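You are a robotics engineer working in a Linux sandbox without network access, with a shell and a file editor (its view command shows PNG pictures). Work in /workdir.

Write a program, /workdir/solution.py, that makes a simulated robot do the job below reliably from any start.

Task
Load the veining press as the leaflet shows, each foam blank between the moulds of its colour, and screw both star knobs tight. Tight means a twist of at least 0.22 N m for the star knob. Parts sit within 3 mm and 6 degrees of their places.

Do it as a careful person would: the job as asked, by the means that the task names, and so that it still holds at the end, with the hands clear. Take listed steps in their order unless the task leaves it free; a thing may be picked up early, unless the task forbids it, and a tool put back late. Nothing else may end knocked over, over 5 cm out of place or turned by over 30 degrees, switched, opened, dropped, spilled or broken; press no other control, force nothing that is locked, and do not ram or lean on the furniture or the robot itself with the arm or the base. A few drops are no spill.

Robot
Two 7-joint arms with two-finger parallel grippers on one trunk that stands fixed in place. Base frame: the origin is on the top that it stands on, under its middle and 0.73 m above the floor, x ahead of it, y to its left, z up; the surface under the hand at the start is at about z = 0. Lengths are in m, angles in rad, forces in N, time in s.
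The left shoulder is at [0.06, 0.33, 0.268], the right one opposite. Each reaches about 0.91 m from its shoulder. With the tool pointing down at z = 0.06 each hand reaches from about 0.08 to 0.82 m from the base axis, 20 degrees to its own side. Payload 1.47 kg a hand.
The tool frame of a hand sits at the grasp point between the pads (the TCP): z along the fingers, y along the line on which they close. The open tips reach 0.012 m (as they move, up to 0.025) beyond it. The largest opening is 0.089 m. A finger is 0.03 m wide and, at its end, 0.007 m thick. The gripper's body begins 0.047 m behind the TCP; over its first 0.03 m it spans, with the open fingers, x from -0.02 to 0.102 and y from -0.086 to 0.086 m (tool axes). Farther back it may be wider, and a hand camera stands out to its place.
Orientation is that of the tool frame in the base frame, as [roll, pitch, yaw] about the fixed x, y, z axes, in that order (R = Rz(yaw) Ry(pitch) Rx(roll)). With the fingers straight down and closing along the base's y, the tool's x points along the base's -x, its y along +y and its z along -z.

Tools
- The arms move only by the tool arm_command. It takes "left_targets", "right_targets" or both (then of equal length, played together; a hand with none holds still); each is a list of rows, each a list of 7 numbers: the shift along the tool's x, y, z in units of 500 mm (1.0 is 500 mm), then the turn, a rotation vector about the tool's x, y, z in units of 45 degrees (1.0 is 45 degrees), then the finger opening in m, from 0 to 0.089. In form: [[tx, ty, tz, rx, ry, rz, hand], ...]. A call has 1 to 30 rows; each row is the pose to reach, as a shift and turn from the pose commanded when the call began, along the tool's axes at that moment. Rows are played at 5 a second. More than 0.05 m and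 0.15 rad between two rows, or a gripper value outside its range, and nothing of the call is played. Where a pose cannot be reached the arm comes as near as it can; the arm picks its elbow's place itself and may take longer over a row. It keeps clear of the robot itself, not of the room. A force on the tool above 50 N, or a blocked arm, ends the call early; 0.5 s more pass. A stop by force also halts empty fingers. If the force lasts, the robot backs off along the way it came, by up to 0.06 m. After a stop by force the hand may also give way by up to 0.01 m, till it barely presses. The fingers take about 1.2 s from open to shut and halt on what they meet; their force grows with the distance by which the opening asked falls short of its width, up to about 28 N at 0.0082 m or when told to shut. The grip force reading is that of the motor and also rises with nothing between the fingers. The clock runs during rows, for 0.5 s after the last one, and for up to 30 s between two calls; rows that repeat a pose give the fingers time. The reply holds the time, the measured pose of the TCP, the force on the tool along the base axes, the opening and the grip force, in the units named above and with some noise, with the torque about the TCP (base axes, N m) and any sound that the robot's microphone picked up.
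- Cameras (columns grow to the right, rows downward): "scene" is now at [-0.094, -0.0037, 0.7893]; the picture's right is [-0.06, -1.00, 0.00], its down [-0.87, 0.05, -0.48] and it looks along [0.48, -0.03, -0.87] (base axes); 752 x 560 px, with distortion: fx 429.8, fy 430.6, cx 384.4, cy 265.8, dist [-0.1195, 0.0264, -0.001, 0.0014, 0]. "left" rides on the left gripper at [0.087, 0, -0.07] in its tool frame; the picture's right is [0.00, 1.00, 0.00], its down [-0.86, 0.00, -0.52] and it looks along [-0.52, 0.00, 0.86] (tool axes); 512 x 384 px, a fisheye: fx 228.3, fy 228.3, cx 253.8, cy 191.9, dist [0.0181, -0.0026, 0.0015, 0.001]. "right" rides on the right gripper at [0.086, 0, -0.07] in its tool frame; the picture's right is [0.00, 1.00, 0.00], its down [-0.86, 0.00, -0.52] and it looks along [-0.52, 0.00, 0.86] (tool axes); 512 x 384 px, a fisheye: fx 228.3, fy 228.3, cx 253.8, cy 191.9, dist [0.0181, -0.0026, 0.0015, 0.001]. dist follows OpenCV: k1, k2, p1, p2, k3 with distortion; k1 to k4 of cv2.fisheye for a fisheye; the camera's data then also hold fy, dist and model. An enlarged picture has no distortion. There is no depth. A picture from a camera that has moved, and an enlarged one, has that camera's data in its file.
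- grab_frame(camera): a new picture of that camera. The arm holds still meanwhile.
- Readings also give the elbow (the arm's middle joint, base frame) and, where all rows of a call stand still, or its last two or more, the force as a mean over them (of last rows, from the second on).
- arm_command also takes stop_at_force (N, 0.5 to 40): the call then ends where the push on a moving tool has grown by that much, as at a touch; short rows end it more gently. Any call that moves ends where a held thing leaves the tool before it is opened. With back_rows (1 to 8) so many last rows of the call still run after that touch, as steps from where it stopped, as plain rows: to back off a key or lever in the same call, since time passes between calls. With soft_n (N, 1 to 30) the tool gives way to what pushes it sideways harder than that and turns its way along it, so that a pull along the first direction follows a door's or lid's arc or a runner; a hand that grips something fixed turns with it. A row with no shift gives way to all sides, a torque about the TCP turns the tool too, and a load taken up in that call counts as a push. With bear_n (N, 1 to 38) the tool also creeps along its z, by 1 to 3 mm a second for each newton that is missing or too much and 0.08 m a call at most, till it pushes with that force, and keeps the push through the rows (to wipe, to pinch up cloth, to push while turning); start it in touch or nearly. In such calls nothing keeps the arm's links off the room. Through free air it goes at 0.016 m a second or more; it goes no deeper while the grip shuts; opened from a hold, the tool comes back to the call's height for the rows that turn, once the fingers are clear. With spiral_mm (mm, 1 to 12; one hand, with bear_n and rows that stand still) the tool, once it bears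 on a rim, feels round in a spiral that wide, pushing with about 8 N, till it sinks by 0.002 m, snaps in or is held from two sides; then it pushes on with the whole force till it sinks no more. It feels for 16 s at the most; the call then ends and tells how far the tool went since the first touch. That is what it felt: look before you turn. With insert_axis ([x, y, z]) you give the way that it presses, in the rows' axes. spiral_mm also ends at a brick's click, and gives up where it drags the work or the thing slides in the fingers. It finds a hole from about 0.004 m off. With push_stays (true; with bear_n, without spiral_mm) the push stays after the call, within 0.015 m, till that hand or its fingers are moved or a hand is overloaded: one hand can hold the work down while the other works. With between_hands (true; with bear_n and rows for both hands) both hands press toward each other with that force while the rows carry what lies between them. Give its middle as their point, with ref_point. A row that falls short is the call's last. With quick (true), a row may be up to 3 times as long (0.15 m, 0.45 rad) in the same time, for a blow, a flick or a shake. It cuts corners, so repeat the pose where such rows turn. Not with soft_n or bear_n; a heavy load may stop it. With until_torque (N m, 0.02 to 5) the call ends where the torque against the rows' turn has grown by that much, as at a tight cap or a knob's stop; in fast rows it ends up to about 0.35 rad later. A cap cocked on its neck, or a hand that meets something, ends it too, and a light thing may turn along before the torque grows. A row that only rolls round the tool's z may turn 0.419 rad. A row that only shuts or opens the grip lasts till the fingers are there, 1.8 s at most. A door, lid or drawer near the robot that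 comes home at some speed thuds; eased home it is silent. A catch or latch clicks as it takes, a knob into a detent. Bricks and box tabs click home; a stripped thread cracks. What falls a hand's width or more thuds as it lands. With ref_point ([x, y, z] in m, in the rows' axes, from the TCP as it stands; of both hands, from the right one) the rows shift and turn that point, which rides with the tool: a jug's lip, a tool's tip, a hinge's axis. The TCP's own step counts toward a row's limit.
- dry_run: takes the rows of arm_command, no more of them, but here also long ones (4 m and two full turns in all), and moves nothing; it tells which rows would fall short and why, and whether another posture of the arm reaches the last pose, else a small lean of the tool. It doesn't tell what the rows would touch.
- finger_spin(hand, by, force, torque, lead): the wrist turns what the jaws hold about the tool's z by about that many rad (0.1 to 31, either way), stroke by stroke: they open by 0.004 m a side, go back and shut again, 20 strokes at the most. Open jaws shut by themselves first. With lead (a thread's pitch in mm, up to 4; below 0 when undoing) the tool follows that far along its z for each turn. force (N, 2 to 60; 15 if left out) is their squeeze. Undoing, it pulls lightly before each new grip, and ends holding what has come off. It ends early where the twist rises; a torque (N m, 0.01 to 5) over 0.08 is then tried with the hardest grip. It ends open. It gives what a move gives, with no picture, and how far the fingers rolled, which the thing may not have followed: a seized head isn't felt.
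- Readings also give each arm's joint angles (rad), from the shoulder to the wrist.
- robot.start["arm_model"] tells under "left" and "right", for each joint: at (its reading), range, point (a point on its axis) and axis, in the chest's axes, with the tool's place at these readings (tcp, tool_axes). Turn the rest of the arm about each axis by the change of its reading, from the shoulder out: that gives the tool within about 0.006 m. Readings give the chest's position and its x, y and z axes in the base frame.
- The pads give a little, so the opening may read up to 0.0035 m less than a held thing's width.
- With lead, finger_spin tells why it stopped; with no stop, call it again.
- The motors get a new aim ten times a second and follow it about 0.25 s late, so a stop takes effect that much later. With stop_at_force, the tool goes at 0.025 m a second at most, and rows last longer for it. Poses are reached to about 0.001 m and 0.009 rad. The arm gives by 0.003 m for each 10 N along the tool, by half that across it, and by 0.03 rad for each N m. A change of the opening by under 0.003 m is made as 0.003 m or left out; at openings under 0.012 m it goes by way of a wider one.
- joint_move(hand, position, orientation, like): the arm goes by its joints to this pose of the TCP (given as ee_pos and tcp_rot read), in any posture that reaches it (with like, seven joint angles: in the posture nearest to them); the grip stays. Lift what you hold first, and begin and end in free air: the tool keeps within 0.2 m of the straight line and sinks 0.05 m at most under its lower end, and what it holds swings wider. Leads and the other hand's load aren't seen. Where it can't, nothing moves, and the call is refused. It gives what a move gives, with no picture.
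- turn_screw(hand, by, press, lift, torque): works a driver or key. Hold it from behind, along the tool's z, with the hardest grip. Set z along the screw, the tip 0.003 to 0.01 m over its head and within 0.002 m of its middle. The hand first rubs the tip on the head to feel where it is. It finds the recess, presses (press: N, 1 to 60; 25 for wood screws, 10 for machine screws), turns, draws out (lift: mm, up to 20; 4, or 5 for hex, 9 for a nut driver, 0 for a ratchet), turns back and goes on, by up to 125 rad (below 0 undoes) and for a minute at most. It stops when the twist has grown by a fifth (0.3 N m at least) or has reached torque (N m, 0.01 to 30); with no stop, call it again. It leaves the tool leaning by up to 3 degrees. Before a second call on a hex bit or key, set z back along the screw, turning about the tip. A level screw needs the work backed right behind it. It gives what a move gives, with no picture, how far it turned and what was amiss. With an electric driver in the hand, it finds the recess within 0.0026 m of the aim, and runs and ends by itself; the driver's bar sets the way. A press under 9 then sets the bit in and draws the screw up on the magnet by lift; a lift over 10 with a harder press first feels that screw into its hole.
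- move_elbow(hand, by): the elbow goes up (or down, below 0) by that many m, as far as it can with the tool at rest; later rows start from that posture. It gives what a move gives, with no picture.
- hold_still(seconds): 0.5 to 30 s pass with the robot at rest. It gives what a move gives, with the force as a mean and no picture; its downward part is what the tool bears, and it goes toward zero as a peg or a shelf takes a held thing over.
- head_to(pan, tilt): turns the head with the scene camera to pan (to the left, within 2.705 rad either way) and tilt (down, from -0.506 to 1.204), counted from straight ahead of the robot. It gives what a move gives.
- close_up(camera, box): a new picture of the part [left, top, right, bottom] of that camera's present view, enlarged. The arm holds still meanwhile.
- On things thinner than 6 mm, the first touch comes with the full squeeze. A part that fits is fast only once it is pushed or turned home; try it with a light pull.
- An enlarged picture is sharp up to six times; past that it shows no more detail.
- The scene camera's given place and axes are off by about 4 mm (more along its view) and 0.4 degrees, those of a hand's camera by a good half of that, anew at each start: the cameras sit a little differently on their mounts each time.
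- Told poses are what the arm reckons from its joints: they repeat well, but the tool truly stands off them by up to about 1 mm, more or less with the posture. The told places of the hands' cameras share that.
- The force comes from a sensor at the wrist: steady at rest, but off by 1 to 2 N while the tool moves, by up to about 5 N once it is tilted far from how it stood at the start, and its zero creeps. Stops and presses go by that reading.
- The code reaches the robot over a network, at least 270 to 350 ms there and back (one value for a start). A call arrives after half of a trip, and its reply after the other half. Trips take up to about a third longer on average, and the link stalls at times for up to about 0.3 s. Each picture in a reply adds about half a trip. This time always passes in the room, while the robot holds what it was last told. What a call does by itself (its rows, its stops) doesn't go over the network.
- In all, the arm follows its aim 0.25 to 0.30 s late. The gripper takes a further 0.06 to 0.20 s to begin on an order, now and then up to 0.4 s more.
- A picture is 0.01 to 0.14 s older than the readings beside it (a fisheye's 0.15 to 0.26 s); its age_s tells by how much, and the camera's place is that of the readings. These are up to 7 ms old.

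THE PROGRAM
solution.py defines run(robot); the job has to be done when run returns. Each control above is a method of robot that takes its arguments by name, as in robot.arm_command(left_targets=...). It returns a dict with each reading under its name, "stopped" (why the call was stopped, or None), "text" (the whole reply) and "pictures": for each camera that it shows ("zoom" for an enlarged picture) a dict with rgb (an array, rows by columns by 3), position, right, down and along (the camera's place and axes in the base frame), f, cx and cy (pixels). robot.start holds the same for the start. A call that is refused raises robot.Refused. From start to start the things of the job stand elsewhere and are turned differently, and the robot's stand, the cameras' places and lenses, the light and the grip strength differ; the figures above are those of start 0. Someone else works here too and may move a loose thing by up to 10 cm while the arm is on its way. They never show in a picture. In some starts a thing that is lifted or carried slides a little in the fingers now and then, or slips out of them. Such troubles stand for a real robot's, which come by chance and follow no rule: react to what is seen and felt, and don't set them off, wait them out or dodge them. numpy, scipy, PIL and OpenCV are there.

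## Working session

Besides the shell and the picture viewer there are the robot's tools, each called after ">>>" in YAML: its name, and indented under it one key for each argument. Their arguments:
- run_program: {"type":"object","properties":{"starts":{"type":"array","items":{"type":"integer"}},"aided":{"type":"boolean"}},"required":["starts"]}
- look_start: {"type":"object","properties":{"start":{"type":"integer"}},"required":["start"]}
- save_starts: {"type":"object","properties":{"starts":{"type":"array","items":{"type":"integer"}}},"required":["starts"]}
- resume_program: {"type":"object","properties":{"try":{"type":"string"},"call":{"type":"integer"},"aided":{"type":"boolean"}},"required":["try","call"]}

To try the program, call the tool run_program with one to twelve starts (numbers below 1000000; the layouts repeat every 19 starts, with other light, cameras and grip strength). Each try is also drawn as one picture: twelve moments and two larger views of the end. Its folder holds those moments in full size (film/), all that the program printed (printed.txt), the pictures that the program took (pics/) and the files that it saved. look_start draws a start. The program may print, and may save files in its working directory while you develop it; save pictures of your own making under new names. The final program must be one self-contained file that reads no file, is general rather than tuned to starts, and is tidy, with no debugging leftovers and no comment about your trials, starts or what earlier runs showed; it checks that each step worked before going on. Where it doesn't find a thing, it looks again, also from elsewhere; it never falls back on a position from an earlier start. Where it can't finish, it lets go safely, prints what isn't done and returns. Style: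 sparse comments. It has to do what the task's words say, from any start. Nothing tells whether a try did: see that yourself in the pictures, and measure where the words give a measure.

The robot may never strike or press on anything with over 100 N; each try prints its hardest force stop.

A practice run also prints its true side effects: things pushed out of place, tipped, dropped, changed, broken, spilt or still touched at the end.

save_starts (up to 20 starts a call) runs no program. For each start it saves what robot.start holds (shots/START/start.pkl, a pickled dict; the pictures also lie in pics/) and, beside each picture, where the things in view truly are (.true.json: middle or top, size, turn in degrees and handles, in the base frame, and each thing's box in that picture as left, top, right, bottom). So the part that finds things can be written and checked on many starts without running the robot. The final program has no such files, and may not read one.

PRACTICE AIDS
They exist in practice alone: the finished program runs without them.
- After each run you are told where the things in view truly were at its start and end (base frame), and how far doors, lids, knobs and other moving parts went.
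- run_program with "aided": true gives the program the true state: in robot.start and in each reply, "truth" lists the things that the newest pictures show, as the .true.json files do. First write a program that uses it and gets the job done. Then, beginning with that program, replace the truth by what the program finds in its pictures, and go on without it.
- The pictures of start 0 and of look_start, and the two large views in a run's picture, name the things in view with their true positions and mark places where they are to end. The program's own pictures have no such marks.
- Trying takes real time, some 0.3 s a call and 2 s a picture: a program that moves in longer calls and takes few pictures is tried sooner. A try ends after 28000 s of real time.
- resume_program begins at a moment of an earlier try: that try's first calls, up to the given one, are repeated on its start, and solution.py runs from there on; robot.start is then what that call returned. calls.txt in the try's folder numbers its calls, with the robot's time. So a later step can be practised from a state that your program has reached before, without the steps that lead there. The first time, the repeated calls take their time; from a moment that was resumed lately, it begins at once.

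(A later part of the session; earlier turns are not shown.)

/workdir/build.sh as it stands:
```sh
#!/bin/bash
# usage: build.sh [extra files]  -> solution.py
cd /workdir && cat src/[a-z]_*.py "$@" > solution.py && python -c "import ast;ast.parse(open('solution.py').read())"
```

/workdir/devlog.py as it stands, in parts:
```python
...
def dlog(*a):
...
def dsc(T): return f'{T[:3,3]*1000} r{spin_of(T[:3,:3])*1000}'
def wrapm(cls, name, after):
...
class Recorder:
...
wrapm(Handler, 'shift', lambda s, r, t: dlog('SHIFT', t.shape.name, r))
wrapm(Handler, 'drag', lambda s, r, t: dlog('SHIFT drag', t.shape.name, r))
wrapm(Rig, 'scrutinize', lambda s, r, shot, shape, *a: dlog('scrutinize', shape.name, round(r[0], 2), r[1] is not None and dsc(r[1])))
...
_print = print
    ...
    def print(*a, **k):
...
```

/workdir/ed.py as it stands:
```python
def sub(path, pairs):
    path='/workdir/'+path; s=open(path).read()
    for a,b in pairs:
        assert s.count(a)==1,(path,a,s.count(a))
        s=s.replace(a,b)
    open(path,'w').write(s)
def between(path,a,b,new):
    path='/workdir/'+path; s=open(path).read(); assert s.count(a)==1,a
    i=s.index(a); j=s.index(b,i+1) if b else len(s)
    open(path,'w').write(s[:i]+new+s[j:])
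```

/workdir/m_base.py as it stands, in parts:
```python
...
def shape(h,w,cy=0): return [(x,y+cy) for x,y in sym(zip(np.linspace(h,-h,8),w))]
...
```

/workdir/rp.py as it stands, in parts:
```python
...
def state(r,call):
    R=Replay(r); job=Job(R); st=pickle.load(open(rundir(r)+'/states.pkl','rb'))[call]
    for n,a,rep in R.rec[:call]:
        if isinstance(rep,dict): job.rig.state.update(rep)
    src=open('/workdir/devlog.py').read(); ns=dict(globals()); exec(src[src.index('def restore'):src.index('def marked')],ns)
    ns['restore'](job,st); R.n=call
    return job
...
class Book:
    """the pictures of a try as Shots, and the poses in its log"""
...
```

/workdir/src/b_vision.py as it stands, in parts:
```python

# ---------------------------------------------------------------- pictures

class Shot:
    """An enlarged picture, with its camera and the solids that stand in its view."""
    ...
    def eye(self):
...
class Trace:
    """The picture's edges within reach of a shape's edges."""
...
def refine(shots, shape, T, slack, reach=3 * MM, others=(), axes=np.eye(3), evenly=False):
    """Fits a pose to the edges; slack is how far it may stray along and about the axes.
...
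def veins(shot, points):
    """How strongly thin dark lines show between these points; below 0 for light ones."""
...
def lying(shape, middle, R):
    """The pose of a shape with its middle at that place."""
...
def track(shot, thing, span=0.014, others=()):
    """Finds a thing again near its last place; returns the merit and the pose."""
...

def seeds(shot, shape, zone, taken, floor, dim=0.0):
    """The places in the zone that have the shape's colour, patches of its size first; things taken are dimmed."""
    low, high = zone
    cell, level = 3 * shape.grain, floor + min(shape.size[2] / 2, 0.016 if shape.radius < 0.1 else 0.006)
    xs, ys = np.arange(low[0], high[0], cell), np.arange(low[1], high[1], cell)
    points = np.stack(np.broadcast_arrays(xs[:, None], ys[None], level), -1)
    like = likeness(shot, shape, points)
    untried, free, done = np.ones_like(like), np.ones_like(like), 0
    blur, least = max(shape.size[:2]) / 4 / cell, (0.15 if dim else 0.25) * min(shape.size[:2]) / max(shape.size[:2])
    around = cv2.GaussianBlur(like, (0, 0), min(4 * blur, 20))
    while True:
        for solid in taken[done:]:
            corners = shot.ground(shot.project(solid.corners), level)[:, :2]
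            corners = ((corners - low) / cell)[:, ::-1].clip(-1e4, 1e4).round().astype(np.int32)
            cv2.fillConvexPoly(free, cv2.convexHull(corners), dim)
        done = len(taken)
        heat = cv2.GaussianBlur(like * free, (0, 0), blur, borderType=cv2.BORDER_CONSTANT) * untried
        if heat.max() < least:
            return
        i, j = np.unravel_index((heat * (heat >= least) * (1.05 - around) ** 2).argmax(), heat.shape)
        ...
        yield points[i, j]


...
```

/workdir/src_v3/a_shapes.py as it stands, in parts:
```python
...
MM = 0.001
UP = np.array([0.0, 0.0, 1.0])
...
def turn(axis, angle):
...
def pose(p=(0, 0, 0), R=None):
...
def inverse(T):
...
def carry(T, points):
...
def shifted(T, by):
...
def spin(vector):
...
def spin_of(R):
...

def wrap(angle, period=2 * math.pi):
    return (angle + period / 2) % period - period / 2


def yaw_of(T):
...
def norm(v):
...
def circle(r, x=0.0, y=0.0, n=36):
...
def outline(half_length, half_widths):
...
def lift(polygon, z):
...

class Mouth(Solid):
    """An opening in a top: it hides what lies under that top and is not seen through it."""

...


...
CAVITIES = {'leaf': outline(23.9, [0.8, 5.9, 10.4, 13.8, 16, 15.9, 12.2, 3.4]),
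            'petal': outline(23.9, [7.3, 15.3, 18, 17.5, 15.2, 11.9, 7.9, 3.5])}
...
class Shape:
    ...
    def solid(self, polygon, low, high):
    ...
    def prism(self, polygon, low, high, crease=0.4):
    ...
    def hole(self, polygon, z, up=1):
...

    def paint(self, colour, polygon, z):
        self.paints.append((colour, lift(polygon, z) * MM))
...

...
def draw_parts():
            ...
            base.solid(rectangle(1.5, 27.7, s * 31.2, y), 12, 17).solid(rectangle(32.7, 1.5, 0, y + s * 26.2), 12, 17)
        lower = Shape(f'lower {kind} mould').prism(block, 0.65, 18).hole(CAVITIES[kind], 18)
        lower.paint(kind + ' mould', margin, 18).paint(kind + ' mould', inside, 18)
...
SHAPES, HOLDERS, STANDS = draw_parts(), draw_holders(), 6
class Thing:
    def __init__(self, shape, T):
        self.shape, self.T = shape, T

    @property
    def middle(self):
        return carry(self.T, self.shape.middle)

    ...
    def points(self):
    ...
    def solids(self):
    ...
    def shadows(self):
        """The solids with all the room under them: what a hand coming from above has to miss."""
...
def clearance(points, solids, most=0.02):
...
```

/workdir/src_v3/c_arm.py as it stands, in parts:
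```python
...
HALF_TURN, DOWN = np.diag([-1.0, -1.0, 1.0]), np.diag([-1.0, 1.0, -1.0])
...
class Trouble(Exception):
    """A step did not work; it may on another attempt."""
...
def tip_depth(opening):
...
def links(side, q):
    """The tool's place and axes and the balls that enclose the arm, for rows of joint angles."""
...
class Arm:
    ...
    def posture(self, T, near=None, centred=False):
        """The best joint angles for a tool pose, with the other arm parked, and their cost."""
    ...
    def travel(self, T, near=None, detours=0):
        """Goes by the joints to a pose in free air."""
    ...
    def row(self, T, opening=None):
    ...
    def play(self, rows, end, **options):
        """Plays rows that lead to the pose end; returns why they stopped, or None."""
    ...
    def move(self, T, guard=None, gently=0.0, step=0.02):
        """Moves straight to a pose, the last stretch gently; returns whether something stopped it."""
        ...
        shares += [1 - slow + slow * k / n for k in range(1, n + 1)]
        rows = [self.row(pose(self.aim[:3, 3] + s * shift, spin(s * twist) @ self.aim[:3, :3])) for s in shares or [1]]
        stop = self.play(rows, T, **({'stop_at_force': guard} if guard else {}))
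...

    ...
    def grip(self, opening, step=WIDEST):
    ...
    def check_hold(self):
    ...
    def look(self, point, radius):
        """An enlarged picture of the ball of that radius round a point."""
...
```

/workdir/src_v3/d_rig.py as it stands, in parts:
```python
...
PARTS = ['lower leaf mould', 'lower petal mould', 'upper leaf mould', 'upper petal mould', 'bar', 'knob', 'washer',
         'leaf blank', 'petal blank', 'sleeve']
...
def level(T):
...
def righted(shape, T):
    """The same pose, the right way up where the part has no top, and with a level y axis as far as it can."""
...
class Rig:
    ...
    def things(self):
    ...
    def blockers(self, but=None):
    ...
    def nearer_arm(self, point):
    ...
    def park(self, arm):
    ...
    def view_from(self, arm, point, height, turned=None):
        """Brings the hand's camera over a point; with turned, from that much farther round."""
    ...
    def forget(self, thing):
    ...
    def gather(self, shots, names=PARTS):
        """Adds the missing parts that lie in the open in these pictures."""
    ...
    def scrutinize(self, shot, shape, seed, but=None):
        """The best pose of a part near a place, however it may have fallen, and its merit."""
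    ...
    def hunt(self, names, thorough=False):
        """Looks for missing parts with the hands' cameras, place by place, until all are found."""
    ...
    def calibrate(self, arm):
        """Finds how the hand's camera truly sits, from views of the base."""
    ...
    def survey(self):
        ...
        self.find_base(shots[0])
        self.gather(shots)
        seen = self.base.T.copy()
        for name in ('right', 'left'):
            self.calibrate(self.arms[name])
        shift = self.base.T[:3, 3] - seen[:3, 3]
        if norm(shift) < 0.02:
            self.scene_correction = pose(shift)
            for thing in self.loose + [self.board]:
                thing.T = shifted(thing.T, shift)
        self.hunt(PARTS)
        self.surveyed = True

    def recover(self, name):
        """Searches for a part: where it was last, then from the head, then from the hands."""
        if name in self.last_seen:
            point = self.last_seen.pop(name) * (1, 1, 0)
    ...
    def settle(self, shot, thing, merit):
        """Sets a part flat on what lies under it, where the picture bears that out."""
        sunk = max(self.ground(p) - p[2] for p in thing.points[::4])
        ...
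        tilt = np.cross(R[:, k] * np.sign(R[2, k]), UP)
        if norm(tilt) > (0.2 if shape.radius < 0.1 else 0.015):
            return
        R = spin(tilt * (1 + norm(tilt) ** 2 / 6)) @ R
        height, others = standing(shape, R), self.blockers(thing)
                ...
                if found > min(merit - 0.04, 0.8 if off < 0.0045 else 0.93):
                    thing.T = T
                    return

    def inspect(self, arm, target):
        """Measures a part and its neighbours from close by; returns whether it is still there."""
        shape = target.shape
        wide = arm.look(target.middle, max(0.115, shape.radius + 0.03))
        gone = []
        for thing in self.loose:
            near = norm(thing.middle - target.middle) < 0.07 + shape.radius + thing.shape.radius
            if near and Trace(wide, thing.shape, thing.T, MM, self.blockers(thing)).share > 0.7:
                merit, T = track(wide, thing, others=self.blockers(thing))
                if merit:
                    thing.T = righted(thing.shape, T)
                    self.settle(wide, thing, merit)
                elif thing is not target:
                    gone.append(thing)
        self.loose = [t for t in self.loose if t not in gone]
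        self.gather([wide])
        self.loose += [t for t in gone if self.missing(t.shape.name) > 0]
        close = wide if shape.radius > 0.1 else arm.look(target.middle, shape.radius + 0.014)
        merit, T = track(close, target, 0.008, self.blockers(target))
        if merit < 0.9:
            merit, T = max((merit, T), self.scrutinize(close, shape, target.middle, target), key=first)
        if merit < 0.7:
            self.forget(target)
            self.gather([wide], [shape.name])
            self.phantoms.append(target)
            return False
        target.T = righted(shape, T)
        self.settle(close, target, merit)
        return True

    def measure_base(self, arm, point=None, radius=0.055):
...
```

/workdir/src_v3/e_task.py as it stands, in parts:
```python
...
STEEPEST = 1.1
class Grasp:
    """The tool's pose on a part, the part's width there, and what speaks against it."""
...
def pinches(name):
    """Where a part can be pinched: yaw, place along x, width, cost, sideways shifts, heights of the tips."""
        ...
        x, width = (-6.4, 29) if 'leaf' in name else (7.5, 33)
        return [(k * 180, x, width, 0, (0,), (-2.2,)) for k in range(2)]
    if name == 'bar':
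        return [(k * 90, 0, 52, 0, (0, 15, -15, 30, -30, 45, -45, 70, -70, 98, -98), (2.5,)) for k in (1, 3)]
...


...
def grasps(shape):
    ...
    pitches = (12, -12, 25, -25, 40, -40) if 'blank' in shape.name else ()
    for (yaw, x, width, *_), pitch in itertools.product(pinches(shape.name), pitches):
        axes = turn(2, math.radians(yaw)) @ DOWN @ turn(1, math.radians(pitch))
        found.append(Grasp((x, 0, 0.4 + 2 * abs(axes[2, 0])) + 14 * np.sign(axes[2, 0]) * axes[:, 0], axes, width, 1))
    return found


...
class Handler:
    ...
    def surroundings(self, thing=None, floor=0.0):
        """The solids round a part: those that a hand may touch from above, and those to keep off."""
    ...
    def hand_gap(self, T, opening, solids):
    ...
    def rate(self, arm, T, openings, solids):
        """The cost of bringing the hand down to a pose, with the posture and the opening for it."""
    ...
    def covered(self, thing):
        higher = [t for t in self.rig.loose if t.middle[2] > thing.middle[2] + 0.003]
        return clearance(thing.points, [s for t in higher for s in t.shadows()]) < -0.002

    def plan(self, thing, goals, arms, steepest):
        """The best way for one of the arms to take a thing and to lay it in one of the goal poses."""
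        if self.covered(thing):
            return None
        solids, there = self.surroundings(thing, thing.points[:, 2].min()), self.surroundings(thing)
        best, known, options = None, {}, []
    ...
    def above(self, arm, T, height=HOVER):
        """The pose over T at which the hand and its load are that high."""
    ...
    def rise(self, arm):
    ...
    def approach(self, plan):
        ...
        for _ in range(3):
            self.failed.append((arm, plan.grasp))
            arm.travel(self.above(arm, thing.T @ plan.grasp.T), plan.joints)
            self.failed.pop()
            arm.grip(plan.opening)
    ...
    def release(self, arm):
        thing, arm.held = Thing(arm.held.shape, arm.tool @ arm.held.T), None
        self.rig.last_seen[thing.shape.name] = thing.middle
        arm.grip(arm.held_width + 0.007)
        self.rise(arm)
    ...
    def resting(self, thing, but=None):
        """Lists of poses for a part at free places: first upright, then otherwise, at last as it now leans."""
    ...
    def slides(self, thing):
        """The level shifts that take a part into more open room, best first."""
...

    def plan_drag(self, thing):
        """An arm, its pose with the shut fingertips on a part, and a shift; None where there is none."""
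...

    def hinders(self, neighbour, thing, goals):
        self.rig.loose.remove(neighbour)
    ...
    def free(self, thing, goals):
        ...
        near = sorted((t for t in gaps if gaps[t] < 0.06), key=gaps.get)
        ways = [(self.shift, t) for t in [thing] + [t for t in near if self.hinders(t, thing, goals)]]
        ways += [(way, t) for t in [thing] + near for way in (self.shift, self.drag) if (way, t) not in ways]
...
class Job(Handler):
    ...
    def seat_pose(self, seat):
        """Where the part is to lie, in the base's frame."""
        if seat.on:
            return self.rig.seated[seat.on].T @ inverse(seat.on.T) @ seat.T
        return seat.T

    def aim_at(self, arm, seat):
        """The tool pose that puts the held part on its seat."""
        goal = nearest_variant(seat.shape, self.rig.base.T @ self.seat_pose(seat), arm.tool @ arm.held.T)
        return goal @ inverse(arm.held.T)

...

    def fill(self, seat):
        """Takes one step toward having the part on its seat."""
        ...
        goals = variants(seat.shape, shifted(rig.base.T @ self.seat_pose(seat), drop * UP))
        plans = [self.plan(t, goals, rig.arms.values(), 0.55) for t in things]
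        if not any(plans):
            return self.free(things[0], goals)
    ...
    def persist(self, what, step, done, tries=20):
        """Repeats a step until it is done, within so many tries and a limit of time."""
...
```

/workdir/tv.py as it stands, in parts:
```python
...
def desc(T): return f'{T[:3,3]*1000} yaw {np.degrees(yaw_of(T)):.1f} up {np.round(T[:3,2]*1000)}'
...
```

View /tmp/o.png

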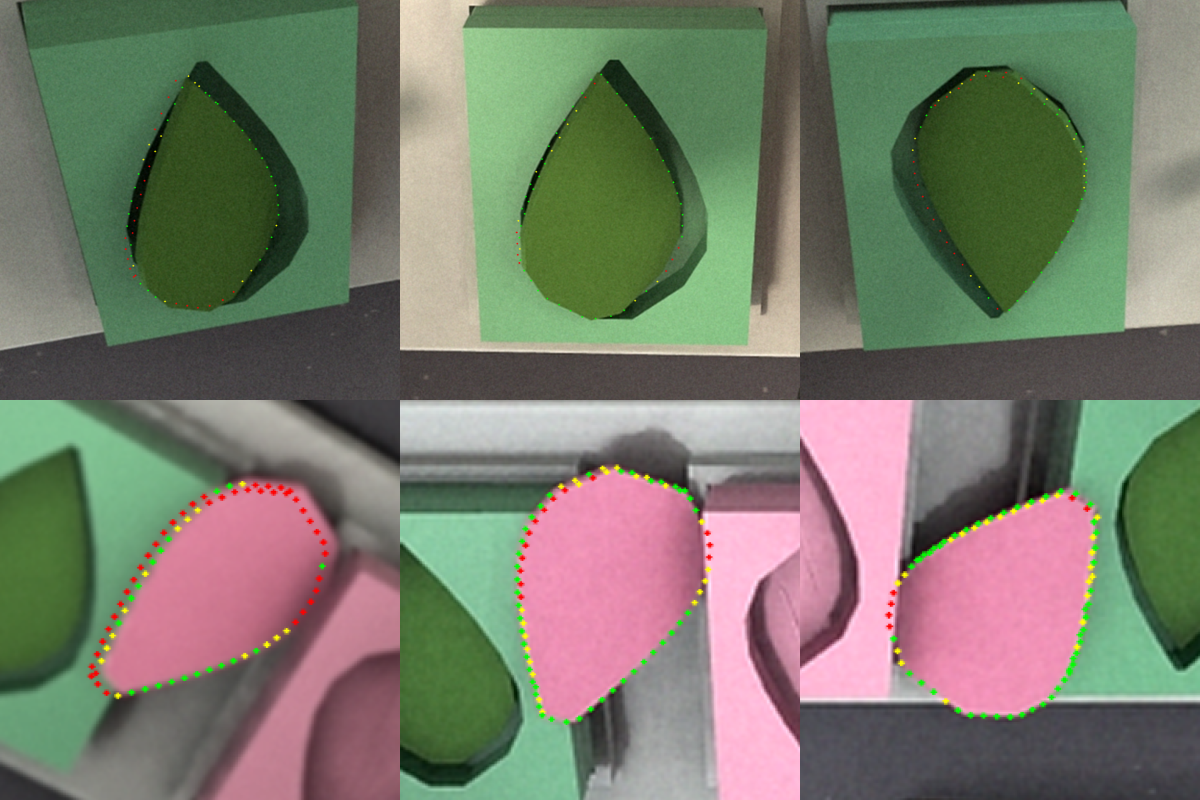

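```bash
cd /workdir && python - <<'E'
from ed import *
between('src/a_shapes.py','class Mouth(Solid):','\n\n# ------','''class Hollow(Solid):
    """A block with a cavity, the inside of which is seen through its mouth."""

    def __init__(self, block, cavity, mouth):
        super().__init__(block.corners, block.planes)
        self.cavity, self.mouth = cavity, mouth

    def at(self, T):
        return Hollow(super().at(T), self.cavity.at(T), self.mouth.at(T))

    def hides(self, eye, points):
        inside = (points @ self.cavity.planes[:, :3].T + self.cavity.planes[:, 3]).max(1) < 3 * MM
        return super().hides(eye, points) & ~(inside & self.mouth.hides(eye, points))
''')
sub('src/a_shapes.py',[('''    def paint(self, colour''','''    def cavity(self, polygon, low, high):
        mouth, cavity = (self.solid(polygon, *span).solids.pop() for span in ((high - 0.2, high + 0.8), (low, high)))
        self.solids.append(Hollow(self.solids.pop(), cavity, mouth))
        return self.hole(polygon, high)

    def paint(self, colour'''),
("prism(block, 0.65, 18).hole(CAVITIES[kind], 18)","prism(block, 0.65, 18).cavity(CAVITIES[kind], 11, 18)")])
sub('src/e_task.py',[('''        if seat.on:
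            others = [s for s in others if s.top > want[2, 3] + 0.012]
        if 'blank' in seat.name:
            cavity = CAVITIES[seat.name.split()[0]]
            others.append(Mouth(carry(want, np.concatenate([lift(cavity, 6.5), lift(cavity, 7.5)]) * MM)))
            if not veins(shot, carry(want, lift(0.5 * cavity, 0) * MM)) < 0.04:
                return None
''','''        if 'upper' in seat.name:
            others = [s for s in others if s.top > want[2, 3] + 0.012]
        if 'blank' in seat.name and not veins(shot, carry(want, shape.core * (1, 1, 0))) < 0.04:
            return None
''')])
sub('src/b_vision.py',[('''def seeds(shot''','''def triangulate(shots, shape, poses, others):
    """The pose that suits two pictures at once, from the pose that each suggests; returns its merit and the pose."""
    def fit(T):
        T, found, share = refine(shots, shape, T, [0.005] * 3 + [0.25] * 3, 4 * MM, others)
        return found * (0.8 + 0.2 * share) * (share > 0.55), T

    best = max((fit(shifted(T, 0.025 * k * (carry(T, shape.middle) - shot.eye)))
                for shot, T in zip(shots, poses) for k in range(-4, 5)), key=first)
    for tilt in (0.5, 0.25, 0.12):
        middle, R = carry(best[1], shape.middle), best[1][:3, :3]
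        best = max([best] + [fit(lying(shape, middle + z * UP, spin(axis) @ R))
                             for axis in lift(circle(tilt, n=6), 0) for z in (-0.002, 0.002)], key=first)
    return best


def seeds(shot''')])
E
cat > t.py <<'E'
from rp import *
import time
for r,mark,name,pairs in (('026_62',87,'leaf blank',((110,120),(143,133),(153,163),(173,186),(195,214),(97,100))),('026_65',130,'petal blank',((137,159),(147,168),(177,186),(133,137)))):
    b=Book(r); job=state(r,mark); rig=job.rig; shape=SHAPES[name]
    seed=np.array([.283,.087,.036]) if '62' in r else np.array([.29,.1,.033])
    for p in pairs:
        t0=time.time(); shots=[b.shot(c) for c in p]; st=[]
        for s in shots:
            m,T=rig.scrutinize(s,shape,seed)
            print('  ',round(m,2),T is not None and desc(T))
            st.append(T)
        t1=time.time()
        if all(T is not None for T in st):
            f,T=triangulate(shots,shape,st,rig.blockers()); print(p,round(norm(shots[0].eye-shots[1].eye),2),round(f,2),desc(T),round(t1-t0,1),round(time.time()-t1,1))
E
export OMP_NUM_THREADS=1 OPENBLAS_NUM_THREADS=1; python t.py
```

```text
   0.81 [283.65  89.71  36.02] yaw 4.8 up [724. 415. 552.]
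   0.83 [280.32  90.21  38.22] yaw -8.2 up [-825.  258.  503.]
(110, 120) 0.17 0.63 [271.21  88.52  52.77] yaw -8.4 up [-796.  417.  438.] 4.1 1.9
   0.8 [282.78  90.02  34.52] yaw 3.8 up [676. 378. 632.]
   0.81 [281.39  90.24  37.88] yaw -6.0 up [-819.  248.  517.]
(143, 133) 0.17 0.88 [282.8   90.23  36.21] yaw 0.9 up [  -9. -386.  923.] 5.0 1.9
   0.78 [292.49  87.28  50.52] yaw 1.6 up [715. 424. 556.]
   0.8 [282.34  89.32  37.53] yaw 1.6 up [ 60. -29. 998.]
(153, 163) 0.01 0.89 [291.77  86.27  52.99] yaw -0.2 up [ -55. -182.  982.] 5.2 1.9
   0.9 [283.75  89.54  37.3 ] yaw 0.7 up [ -31. -352.  935.]
   0.83 [282.39  89.93  35.78] yaw 2.0 up [ 58. -65. 996.]
(173, 186) 0.04 0.84 [282.28  90.18  34.48] yaw 1.5 up [  21. -378.  925.] 5.1 1.7
   0.81 [280.46  89.86  39.04] yaw -12.3 up [-846.  263.  464.]
   0.79 [292.19  87.82  53.36] yaw -0.9 up [677. 430. 597.]
(195, 214) 0.17 0.67 [282.03  88.91  38.87] yaw -4.2 up [-173.   -4.  985.] 4.2 1.2
   0.0 False
   0.81 [282.91  89.95  34.21] yaw -0.1 up [647. 472. 599.]
   0.78 [297.29 105.08  35.21] yaw -20.9 up [792.  76. 606.]
   0.89 [295.94 106.36  31.64] yaw -23.9 up [   8. -445.  895.]
(137, 159) 0.18 0.94 [295.41 106.22  32.64] yaw -23.8 up [   1. -482.  876.] 3.0 1.6
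   0.79 [299.67 103.53  35.65] yaw -19.4 up [803.  27. 595.]
   0.85 [298.4 107.6  27.6] yaw -36.5 up [-286. -284.  915.]
(147, 168) 0.18 0.87 [297.12 104.92  32.21] yaw -23.6 up [  -9. -495.  869.] 2.2 1.3
   0.69 [298.11 104.69  35.83] yaw -20.9 up [ 781. -146.  607.]
   0.74 [300.29 103.29  36.15] yaw -20.4 up [804. -70. 591.]
(177, 186) 0.01 0.62 [297.8  104.49  31.95] yaw -19.9 up [724. -10. 690.] 3.2 1.4
   0.68 [297.58 104.59  35.47] yaw -20.8 up [347. 800. 490.]
   0.78 [297.29 105.08  35.21] yaw -20.9 up [792.  76. 606.]
(133, 137) 0.08 0.65 [295.75 104.76  24.79] yaw -16.4 up [352. 269. 897.] 3.3 1.7
```

```bash
cd /workdir && python - <<'E'
from ed import *
between('src/b_vision.py','def triangulate','def seeds','''def mirrored(shot, shape, T):
    """The other pose in which a flat part shows the same outline."""
    middle = carry(T, shape.middle)
    ray = (middle - shot.eye) / norm(middle - shot.eye)
    return lying(shape, middle, (np.eye(3) - 2 * np.outer(ray, ray)) @ T[:3, :3] * (1, 1, -1))


def triangulate(shots, shape, poses, others):
    """The merit and the pose that suit two pictures at once, from the pose that each suggests."""
    def fit(T):
        T, found, share = refine(shots, shape, T, [0.005] * 3 + [0.25] * 3, 4 * MM, others)
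        return found * (0.8 + 0.2 * share) * (share > 0.55), T

    starts = [(shot, T) for shot, T in zip(shots, poses) if T is not None]
    starts += [(shot, mirrored(shot, shape, T)) for shot, T in starts if 'blank' in shape.name]
    best = max((fit(shifted(T, 0.03 * k * (carry(T, shape.middle) - shot.eye)))
                for shot, T in starts for k in range(-3, 4)), key=first)
    for tilt in (0.4, 0.25, 0.12):
        middle, R = carry(best[1], shape.middle), best[1][:3, :3]
        best = max([best] + [fit(lying(shape, middle + z * UP, spin(axis) @ R))
                             for axis in lift(circle(tilt, n=6), 0) for z in (-0.002, 0.002)], key=first)
    return best


''')
E
sed -i "s/            print('  ',round(m,2).*$//; s/if all(T is not/if any(T is not/; s/(153,163),(173,186),(195,214),(97,100)/(153,204),(173,223),(195,214),(236,255)/; s/(177,186),(133,137)/(177,208),(216,226)/" t.py; export OMP_NUM_THREADS=1 OPENBLAS_NUM_THREADS=1; python t.py
```

```text
(110, 120) 0.17 0.89 [282.81  90.47  34.77] yaw 0.9 up [   5. -370.  929.] 4.2 2.0
(143, 133) 0.17 0.92 [282.91  90.25  36.3 ] yaw 1.0 up [   5. -400.  917.] 4.6 2.1
(153, 204) 0.19 0.92 [283.15  90.2   35.48] yaw 2.0 up [  34. -440.  897.] 4.5 2.2
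(173, 223) 0.18 0.91 [283.47  90.    35.98] yaw 2.2 up [  30. -434.  900.] 4.3 2.1
(195, 214) 0.17 0.93 [282.83  90.5   35.07] yaw 0.9 up [   3. -379.  926.] 4.8 1.6
(236, 255) 0.18 0.91 [283.05  90.21  36.07] yaw 0.9 up [   1. -388.  922.] 3.7 1.5
(137, 159) 0.18 0.94 [295.4  106.22  32.63] yaw -23.8 up [  -2. -482.  876.] 2.1 1.9
(147, 168) 0.18 0.86 [297.13 104.89  32.2 ] yaw -23.9 up [  -9. -475.  880.] 3.1 1.3
(177, 208) 0.17 0.89 [295.51 106.09  32.58] yaw -23.9 up [ -13. -501.  866.] 2.1 1.4
(216, 226) 0.18 0.75 [296.49 105.39  31.  ] yaw -23.0 up [  16. -473.  881.] 3.5 2.1
```

```bash
cd /workdir && python - <<'E'
from ed import *
sub('src/a_shapes.py',[('''        self.shape, self.T = shape, T

''','''        self.shape, self.T = shape, T
        self.views = 0  # close views that the pose rests on
        self.misses = 0

'''),
('''def wrap(angle''','''def partway(A, B, share):
    return pose(A[:3, 3] + share * (B - A)[:3, 3], spin(share * spin_of(B[:3, :3] @ A[:3, :3].T)) @ A[:3, :3])


def wrap(angle''')])
sub('src/c_arm.py',[("rows = [self.row(pose(self.aim[:3, 3] + s * shift, spin(s * twist) @ self.aim[:3, :3])) for s in shares or [1]]",
"rows = [self.row(partway(self.aim, T, share)) for share in shares or [1]]")])
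sub('src/d_rig.py',[('''        self.gather(shots)
        seen = self.base.T.copy()
        for name in ('right', 'left'):
            self.calibrate(self.arms[name])
''','''        self.gather(shots)
        ends = {arm: (arm.tool, arm.look(carry(self.board.T, (0, -0.33 * arm.side, 0)), 0.22))
                for arm in self.arms.values()}
        seen = self.base.T.copy()
        for arm in (self.arms['right'], self.arms['left']):
            self.calibrate(arm)
            tool, shot = ends[arm]
            shot.camera = tool @ arm.correction @ inverse(tool) @ shot.told
'''),
('''                thing.T = shifted(thing.T, shift)
        self.hunt(PARTS)
''','''                thing.T = shifted(thing.T, shift)
        T, found, _ = refine([shot for _, shot in ends.values()], self.board.shape, self.board.T,
                             [0.02, 0.02, 1e-4, 1e-4, 1e-4, 0.03], 0.014, self.blockers())
        if found > 0.5:
            self.board.T = level(T)
        self.hunt(PARTS)
'''),
('''        """Sets a part flat on what lies under it, where the picture bears that out."""''',
 '''        """Sets a part flat on what lies under it; returns whether the picture bears that out."""'''),
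('''else 0.015):
            return
''','''else 0.015):
            return False
'''),
('''                    thing.T = T
                    return

''','''                    thing.T = T
                    return True
        return False

    def unmoved(self, shot, thing):
        """Whether a part that was measured from two sides still lies so."""
        slack = [0.0007] * 3 + [0.02] * 3
        return thing.views > 1 and refine([shot], thing.shape, thing.T, slack, 1.5 * MM, self.blockers(thing))[1] > 0.75

    def cross_view(self, arm, thing, shot, merit):
        """Measures a part that leans from a second side; returns the merit of its pose."""
        shape = thing.shape
        with suppress(Trouble):
            self.view_from(arm, thing.middle, 0.15, 2.0)
            shots = [shot, arm.look(thing.middle, shape.radius + 0.02)]
            poses = [thing.T, self.scrutinize(shots[1], shape, thing.middle, thing)[1]]
            both, T = triangulate(shots, shape, poses, self.blockers(thing))
            if both > merit - 0.15:
                thing.T, thing.views = righted(shape, T), 2
            return max(both, merit - 0.15)
        return merit

'''),
('''            if near and Trace(wide, thing.shape, thing.T, MM, self.blockers(thing)).share > 0.7:
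                merit, T = track(wide, thing, others=self.blockers(thing))
                if merit:
                    thing.T = righted(thing.shape, T)
''','''            others = self.blockers(thing)
            if near and Trace(wide, thing.shape, thing.T, MM, others).share > 0.7 and not self.unmoved(wide, thing):
                merit, T = track(wide, thing, others=others)
                if merit:
                    thing.T, thing.views = righted(thing.shape, T), min(thing.views, 1)
'''),
('''        merit, T = track(close, target, 0.008, self.blockers(target))
''','''        if self.unmoved(close, target):
            return True
        merit, T = track(close, target, 0.008, self.blockers(target))
'''),
('''        if merit < 0.7:
            self.forget(target)
            self.gather([wide], [shape.name])
            self.phantoms.append(target)
            return False
        target.T = righted(shape, T)
        self.settle(close, target, merit)
        return True
''','''        if merit > 0.7:
            target.T, target.views = righted(shape, T), 1
            if not self.settle(close, target, merit) and shape.radius < 0.1:
                merit = self.cross_view(arm, target, close, merit)
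        if merit <= 0.7:
            self.forget(target)
            self.gather([wide], [shape.name])
            self.phantoms.append(target)
        return merit > 0.7

    def visit(self, thing, arm=None):
        """Goes to inspect a part."""
        arm = arm or self.nearer_arm(thing.middle)
        thing.views = max(thing.views, 1)
        self.view_from(arm, thing.middle, 0.15 if thing.shape.radius < 0.1 else 0.19)
        if not self.inspect(arm, thing):
            raise Trouble(f'the {thing.shape.name} is not where it was')
''')])
sub('src/e_task.py',[('''        return [(k * 180, x, width, 0, (0,), (-2.2,)) for k in range(2)]
''','''        return [(k * 90, *((0, 44.8, 5) if k % 2 else (x, width, 0)), (0,), (-2.2,)) for k in range(4)]
'''),
('''    for (yaw, x, width, *_), pitch in itertools.product(pinches(shape.name), pitches):
''','''    for (yaw, x, width, cost, *_), pitch, z in itertools.product(pinches(shape.name), pitches, (0.4, -2)):
'''),
('''        found.append(Grasp((x, 0, 0.4 + 2 * abs(axes[2, 0])) + 14 * np.sign(axes[2, 0]) * axes[:, 0], axes, width, 1))
''','''        tips = (x, 0, z + 2 * abs(axes[2, 0])) + 14 * np.sign(axes[2, 0]) * axes[:, 0]
        found.append(Grasp(tips, axes, width, cost + 1 + z / 5))
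'''),
('''        higher = [t for t in self.rig.loose if t.middle[2] > thing.middle[2] + 0.003]
        return clearance(thing.points, [s for t in higher for s in t.shadows()]) < -0.002
''','''        return any(clearance(thing.points, t.shadows()) < min(-0.002, clearance(t.points, thing.shadows()))
                   for t in self.rig.loose if t is not thing)
'''),
('''        if self.covered(thing):
            return None
''','''        if self.covered(thing) or thing.misses >= 3:
            return None
'''),
('''        self.failed.append((arm, plan.grasp))
        entry =''','''        self.failed.append((arm, plan.grasp))
        thing.misses += 1
        entry ='''),
('''        self.rig.last_seen[thing.shape.name] = thing.middle
        arm.grip(arm.held_width''','''        self.rig.last_seen[thing.shape.name] = thing.middle
        arm.grip(arm.held_width''')])
between('src/e_task.py','    def plan_drag','    def hinders','''    def plan_drag(self, thing, goal):
        """An arm, its pose and posture with the shut fingertips on a part, and the motion; None where there is none."""
        top = np.append(thing.middle[:2], thing.points[:, 2].max() + MM)
        solids, hands = self.surroundings(thing, top[2] - 0.002), []
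        if goal is None:
            motions, pitches = [pose(by) for by in self.slides(thing)[:30]], (0, 0.45, -0.45)
        else:
            by = (goal[:3, 3] - top) * (1, 1, 0)
            end = pose(top + by * (1 + MM / max(norm(by), MM)), turn(2, yaw_of(goal) - yaw_of(thing.T)))
            motions, pitches = [end @ pose(-top)], (0.45, -0.45)
        for arm, k, pitch in itertools.product(self.rig.arms.values(), range(12), pitches):
            R = turn(2, k * math.pi / 6) @ DOWN @ turn(1, pitch)
            T = pose(top, R) @ pose((0.016 * np.sign(R[2, 0].round(3)), 0, -tip_depth(0)))
            cost, joints, _ = self.rate(arm, T, [MM], solids)
            hands += [(cost, arm, T, joints)] * int(cost < np.inf)
        for motion, (_, arm, T, joints) in itertools.product(motions, sorted(hands, key=first)[:16]):
            way = (partway(T, motion @ T, share) for share in np.linspace(1, 0.1, 10))
            if all(self.hand_gap(V, MM, solids) > 0.0008 for V in way):
                last = arm.posture(motion @ T, joints)[0]
                if last is not None and abs(last - joints).max() < 0.9:
                    return arm, T, joints, motion

    def drag(self, thing, goal=None):
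        """Slides a part under the fingertips, into the open or to a goal; returns whether it could."""
        rig, plan = self.rig, not self.covered(thing) and self.plan_drag(thing, goal)
        if plan:
            rig.visit(thing, plan[0])
            plan = self.plan_drag(thing, goal)
        if not plan:
            return False
        arm, T, joints, motion = plan
        rig.park(arm.other)
        arm.travel(self.above(arm, T), joints)
        arm.grip(0.0)
        depth = 0.004 + np.ptp(thing.points[:, 2]) * (abs(thing.T[2, 2]) < 0.99)
        arm.move(shifted(T, -depth * UP), guard=3, gently=depth + 0.004)
        if arm.tool[2, 3] > T[2, 3] + 0.004:
            raise Trouble(f'the fingers met something over the {thing.shape.name}')
        start, end = arm.aim, motion @ arm.aim
        arm.play([arm.row(partway(start, end, max(0.0, share))) for share in np.linspace(-0.1, 1, 28)], end, bear_n=4)
        thing.T = shifted(thing.T, 0.95 * (arm.tool - start)[:3, 3] * (1, 1, 0))
        thing.views = thing.misses = 0
        self.rise(arm)
        arm.grip(0.05)
        return True

''')
sub('src/e_task.py',[('''        ways = [(self.shift, t) for t in [thing]''','''        unseen = [t for t in [thing] + near if not t.views and gaps.get(t, 0) < 0.025 and not self.covered(t)]
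        if unseen:
            return self.rig.visit(max(unseen, key=lambda t: t.shape.radius))
        ways = [(self.shift, t) for t in [thing]'''),
('''        plans = [self.plan(t, goals, rig.arms.values(), 0.55) for t in things]
''','''        if 'blank' in seat.name and self.nudge(things[0], goals[0]):
            return
        plans = [self.plan(t, goals, rig.arms.values(), 0.55) for t in things]
'''),
('''    def fill(self, seat):''','''    def nudge(self, blank, goal):
        """Slides a blank that has caught on the rim of its cavity into it; returns whether that was tried."""
        caught = norm((blank.points - carry(goal, blank.shape.points))[:, :2]).max() < 0.014
        if not caught or self.tried.count(self.nudge) >= 4 or not self.drag(blank, goal):
            return False
        self.tried.append(self.nudge)
        self.rig.forget(blank)
        return True

    def fill(self, seat):''')])
E
cat > t.py <<'E'
from rp import *
import time
for r,mark,name,T in (('026_62',87,'leaf blank',pose((.2829,.0902,.0355),turn(0,0.39))),('026_65',130,'petal blank',pose((.2954,.1062,.0326),turn(0,0.5)@turn(2,-0.45)))):
    job=state(r,mark); rig=job.rig; t=Thing(SHAPES[name],T); rig.loose.append(t)
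    for a in rig.arms.values(): a.held=None
    seat=next(s for s in job.seats if s.name==name); goals=[shifted(rig.base.T@job.seat_pose(seat),0.015*UP)]
    t0=time.time(); p=job.plan(t,goals,rig.arms.values(),0.55); print(p and (p.cost,p.grasp.width,desc(p.grasp.T)),time.time()-t0)
    for g in job.resting(t,t):
        p=job.plan(t,g,rig.arms.values(),STEEPEST); print(p and (p.cost,p.grasp.width,desc(p.grasp.T)),time.time()-t0)
    for g in (None,goals[0]):
        p=job.plan_drag(t,g); print(p and (p[0].name,desc(p[1]),desc(p[3])),time.time()-t0)
E
export OMP_NUM_THREADS=1 OPENBLAS_NUM_THREADS=1; python t.py
```

```text
(np.float64(11.742247645294496), 0.0448, '[-0.   -2.78 28.41] yaw -90.0 up [  -0. -423. -906.]') 0.23813486099243164
(np.float64(11.321928904429356), 0.0448, '[-0.   -2.78 28.41] yaw 90.0 up [  -0. -423. -906.]') 1.5107805728912354
(np.float64(8.980733788511179), 0.0448, '[-0.   -2.78 28.41] yaw 90.0 up [  -0. -423. -906.]') 2.4363746643066406
('left', '[282.9   89.82  68.21] yaw -60.0 up [    0.     0. -1000.]', '[91.92 91.92  0.  ] yaw 0.0 up [   0.    0. 1000.]') 3.118689775466919
('left', '[280.99  93.12  72.75] yaw -60.0 up [-217.  377. -900.]', '[ 0.2 -2.   0. ] yaw -0.1 up [   0.    0. 1000.]') 3.478858232498169
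None 0.3542790412902832
None 1.1505100727081299
(np.float64(13.812959487228403), 0.0448, '[ 0.   10.72 19.57] yaw 90.0 up [  -0. -500. -866.]') 2.4181580543518066
('right', '[295.4  105.72  66.29] yaw -0.0 up [    0.     0. -1000.]', '[-90.   0.   0.] yaw 0.0 up [   0.    0. 1000.]') 3.034454584121704
('left', '[293.49 109.02  70.83] yaw -60.0 up [-217.  377. -900.]', '[  52.81 -150.51    0.  ] yaw 23.0 up [   0.    0. 1000.]') 3.3993144035339355
```

```bash
cd /workdir && cat > x3.py <<'E'
_insert = Job.insert
DROP = dict(rng=None, left={'leaf blank': 3, 'petal blank': 3})
def insert(self, arm, seat, goal):
    if DROP['rng'] is None:
        DROP['rng'] = np.random.default_rng(int(np.asarray(self.rig.robot.start['pictures']['scene']['rgb']).sum()) + 1)
    rng = DROP['rng']
    if DROP['left'].get(seat.name):
        DROP['left'][seat.name] -= 1
        T = self.above(arm, goal @ inverse(arm.held.T)); s = min(1.0, rng.uniform(0.62, 1.1))
        q = arm.joints + s * (arm.posture(T)[0] - arm.joints); p, R, _ = links(arm.side, q[None])
        V = pose(p[0] + np.append(rng.normal(0, 0.004, 2), 0), spin(np.append(rng.normal(0, 0.06, 2), 0)) @ R[0]); V = shifted(V, max(0, self.above(arm, V)[2, 3] - V[2, 3]) * UP)
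        way = (T - arm.aim)[:3, 3] * (1, 1, 0); way *= 0.02 * (1.05 - s) / (norm(way) + 1e-6)
        try: arm.travel(V, q)
        except Trouble as t:
            if not arm.held: raise
        dlog('SHIFT DROP', seat.name, round(s, 2), (carry(inverse(self.rig.base.T), arm.tool[:3, 3]) * 1000).round())
        arm.opening = arm.held_width + 0.008
        arm.play([arm.row(shifted(arm.aim, way * n)) for n in (1, 2, 3)], shifted(arm.aim, 3 * way))
        arm.check_hold()
    _insert(self, arm, seat, goal)
Job.insert = insert
def work(self):
    self.persist('finding the press', self.rig.survey, lambda: self.rig.surveyed, 4)
    for seat in self.seats[:4]:
        self.persist(f'placing the {seat.name}', lambda: self.fill(seat), lambda: seat in self.rig.seated, 40)
    _print('BLANKS IN')
Job.work = work
E
python - <<'E'
from ed import *
sub('devlog.py',[("wrapm(Handler, 'drag', lambda s, r, t: dlog('SHIFT drag', t.shape.name, r))","wrapm(Handler, 'drag', lambda s, r, t, g=None: dlog('SHIFT drag' if g is None else 'SHIFT nudge', t.shape.name, r))\nwrapm(Rig, 'cross_view', lambda s, r, arm, t, shot, m: dlog('cross', t.shape.name, round(m, 2), round(r, 2), dsc(t.T)))")])
E
export OMP_NUM_THREADS=1 OPENBLAS_NUM_THREADS=1; ./build.sh && cat fuzz.py | head -60; python fuzz.py 2 0-3 | tail -5
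```

```text
"""kinematic dry run of the whole job with perfect sight. usage: fuzz.py LEVEL seed..."""
from t4 import *
import multiprocessing, traceback
LIM=np.array([[-3.05,-2.02,-3.05,-.05,-3.05,-1.65,-3.05],[3.05,2.05,3.05,3.15,3.05,3.1,3.05]])
def fk(side,q): p,R,_=links(side,q[None]); return pose(p[0],R[0])
def err(A,B): return np.concatenate([B[:3,3]-A[:3,3],.2*spin_of(B[:3,:3]@A[:3,:3].T)])
def ik(side,q,T,n=4):
    for it in range(n):
        A=fk(side,q); e=err(A,T)
        if norm(e)<1e-5: break
        J=np.stack([err(A,fk(side,q+1e-5*d))/1e-5 for d in np.eye(7)],1)
        q=np.clip(q+J.T@np.linalg.solve(J@J.T+1e-5*np.eye(6),e),*LIM)
    return q
class Sim:
    Refused=Ref
    def __init__(s,i):
        s.start=pickle.load(open(f'shots/{i}/start.pkl','rb')); s.q={h:np.array(s.start[h+'_joint angles']) for h in('left','right')}; s.width=0; s.held={'left':0,'right':0}; s.notes=[]; s.minroom=1; s.n=0
    def reply(s,h):
        T=fk(1 if h=='right' else -1,s.q[h]); s.n+=1
        return {h+'_ee_pos':T[:3,3],h+'_tcp_rot':Rotation.from_matrix(T[:3,:3]).as_euler('xyz'),h+'_joint angles':s.q[h],'stopped':None}
    def joint_move(s,hand,position,like,orientation):
        side=1 if hand=='right' else -1; q=s.q[hand]+np.linspace(0,1,30)[:,None]*(np.array(like)-s.q[hand]); p=links(side,q)[0]
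        line=p[0]+np.linspace(0,1,60)[:,None]*(p[-1]-p[0])
        if norm(p[:,None]-line).min(1).max()>.2 or p[:,2].min()<min(p[0,2],p[-1,2])-.05: raise Ref('no way')
        s.q[hand]=ik(side,np.array(like),pose(position,Rotation.from_euler('xyz',orientation).as_matrix()),8); return s.reply(hand)
    def arm_command(s,**k):
        h='left' if 'left_targets' in k else 'right'; side=1 if h=='right' else -1; T0=s.job.rig.arms[h].aim; q=s.q[h]; rows=k[h+'_targets']
        assert len(rows)<=30
        for r in rows:
            T=T0@pose(np.array(r[:3])*.5,spin(np.array(r[3:6])*math.pi/4))
            q=ik(side,q,T)
            a=s.job.rig.arms[h]; s.minroom=min(s.minroom,a.room(q[None],s.q[a.other.name])[0])
        s.q[h]=q; o=rows[-1][6]; w=s.width
        return {**s.reply(h),h+'_gripper_width':max(o,w),h+'_finger_force':20.*(o<w)}
def scatter(rig,rng,level):
    notes=[]
    for t in rng.permutation(rig.loose)[:3*(level>0)]:
        sh=t.shape
        for _ in range(200):
            R=sh.rests[rng.integers(len(sh.rests))] if level>1 else np.eye(3)
            R=turn(2,rng.uniform(-3.2,3.2) if sh.radius<.1 else yaw_of(t.T)+rng.uniform(-.4,.4))@R
            a=rng.uniform(0,7); p=t.middle*(1,1,0)+np.array([math.cos(a),math.sin(a),0])*rng.uniform(.02,.1)
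            T=lying(sh,p+(rig.ground(p)+standing(sh,R))*UP,R); P=carry(T,sh.points)
            if len({rig.ground(c) for c in carry(T,sh.corners)[::3]})==1 and clearance(P,rig.obstacles(t))>.003 and all(clearance(o.corners,Thing(sh,T).shadows())>0 for o in rig.obstacles(t)) and min(norm(P[:,:2]-SHOULDER[:2]*(1,s)).min() for s in(1,-1))>.09:
                t.T=righted(sh,T); notes.append(f"{sh.name}{(t.middle[:2]*1000).round()}u{T[2,2]:.0f}"); break
    return notes
def setup(level,seed):
    sim=Sim(seed%19); job=sim.job=Job(sim); rig=job.rig
    for a in rig.arms.values(): rig.park(a)
    truth(rig,seed%19); rig.surveyed=True
    for a in rig.arms.values(): rig.park(a)
    notes=scatter(rig,np.random.default_rng(seed),level)
    rig.inspect=lambda arm,t:True; rig.measure_base=lambda *a,**k:[None,None]; job.measure_mould=lambda *a:None; job.measure_hold=lambda arm:1
    job.view_seat=lambda arm,seat:rig.seated[seat].T if seat in rig.seated else job.seat_pose(seat)
    job.feel_floor=lambda arm,T,w:arm.move(shifted(T,.0008*UP))
    gone=[]; forget=rig.forget; rig.forget=lambda t:(gone.append(t),forget(t))
    job.find=lambda seat:(rig.loose.extend(gone),gone.clear(),rig.last_seen.clear())
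    approach=job.approach; out=[]
    def ap(plan):
        sim.width=0; plan=approach(plan); sim.width=plan.grasp.width; L=lean(plan.thing.T@plan.grasp.T)
2 OK llmR lpmL lbL12 pbL ulmL60 upmL60 sR15 sL15 bR wR wL kR kR15 room 12 15s ['upper leaf mould[217. 197.]u0', 'bar[ 417. -280.]u1', 'upper petal mould[360. 239.]u0'] upper petal mould: there is no clear way x1
4 of 4
```

```bash
cd /workdir && ./build.sh devlog.py x3.py
```

```text
(no output)
```

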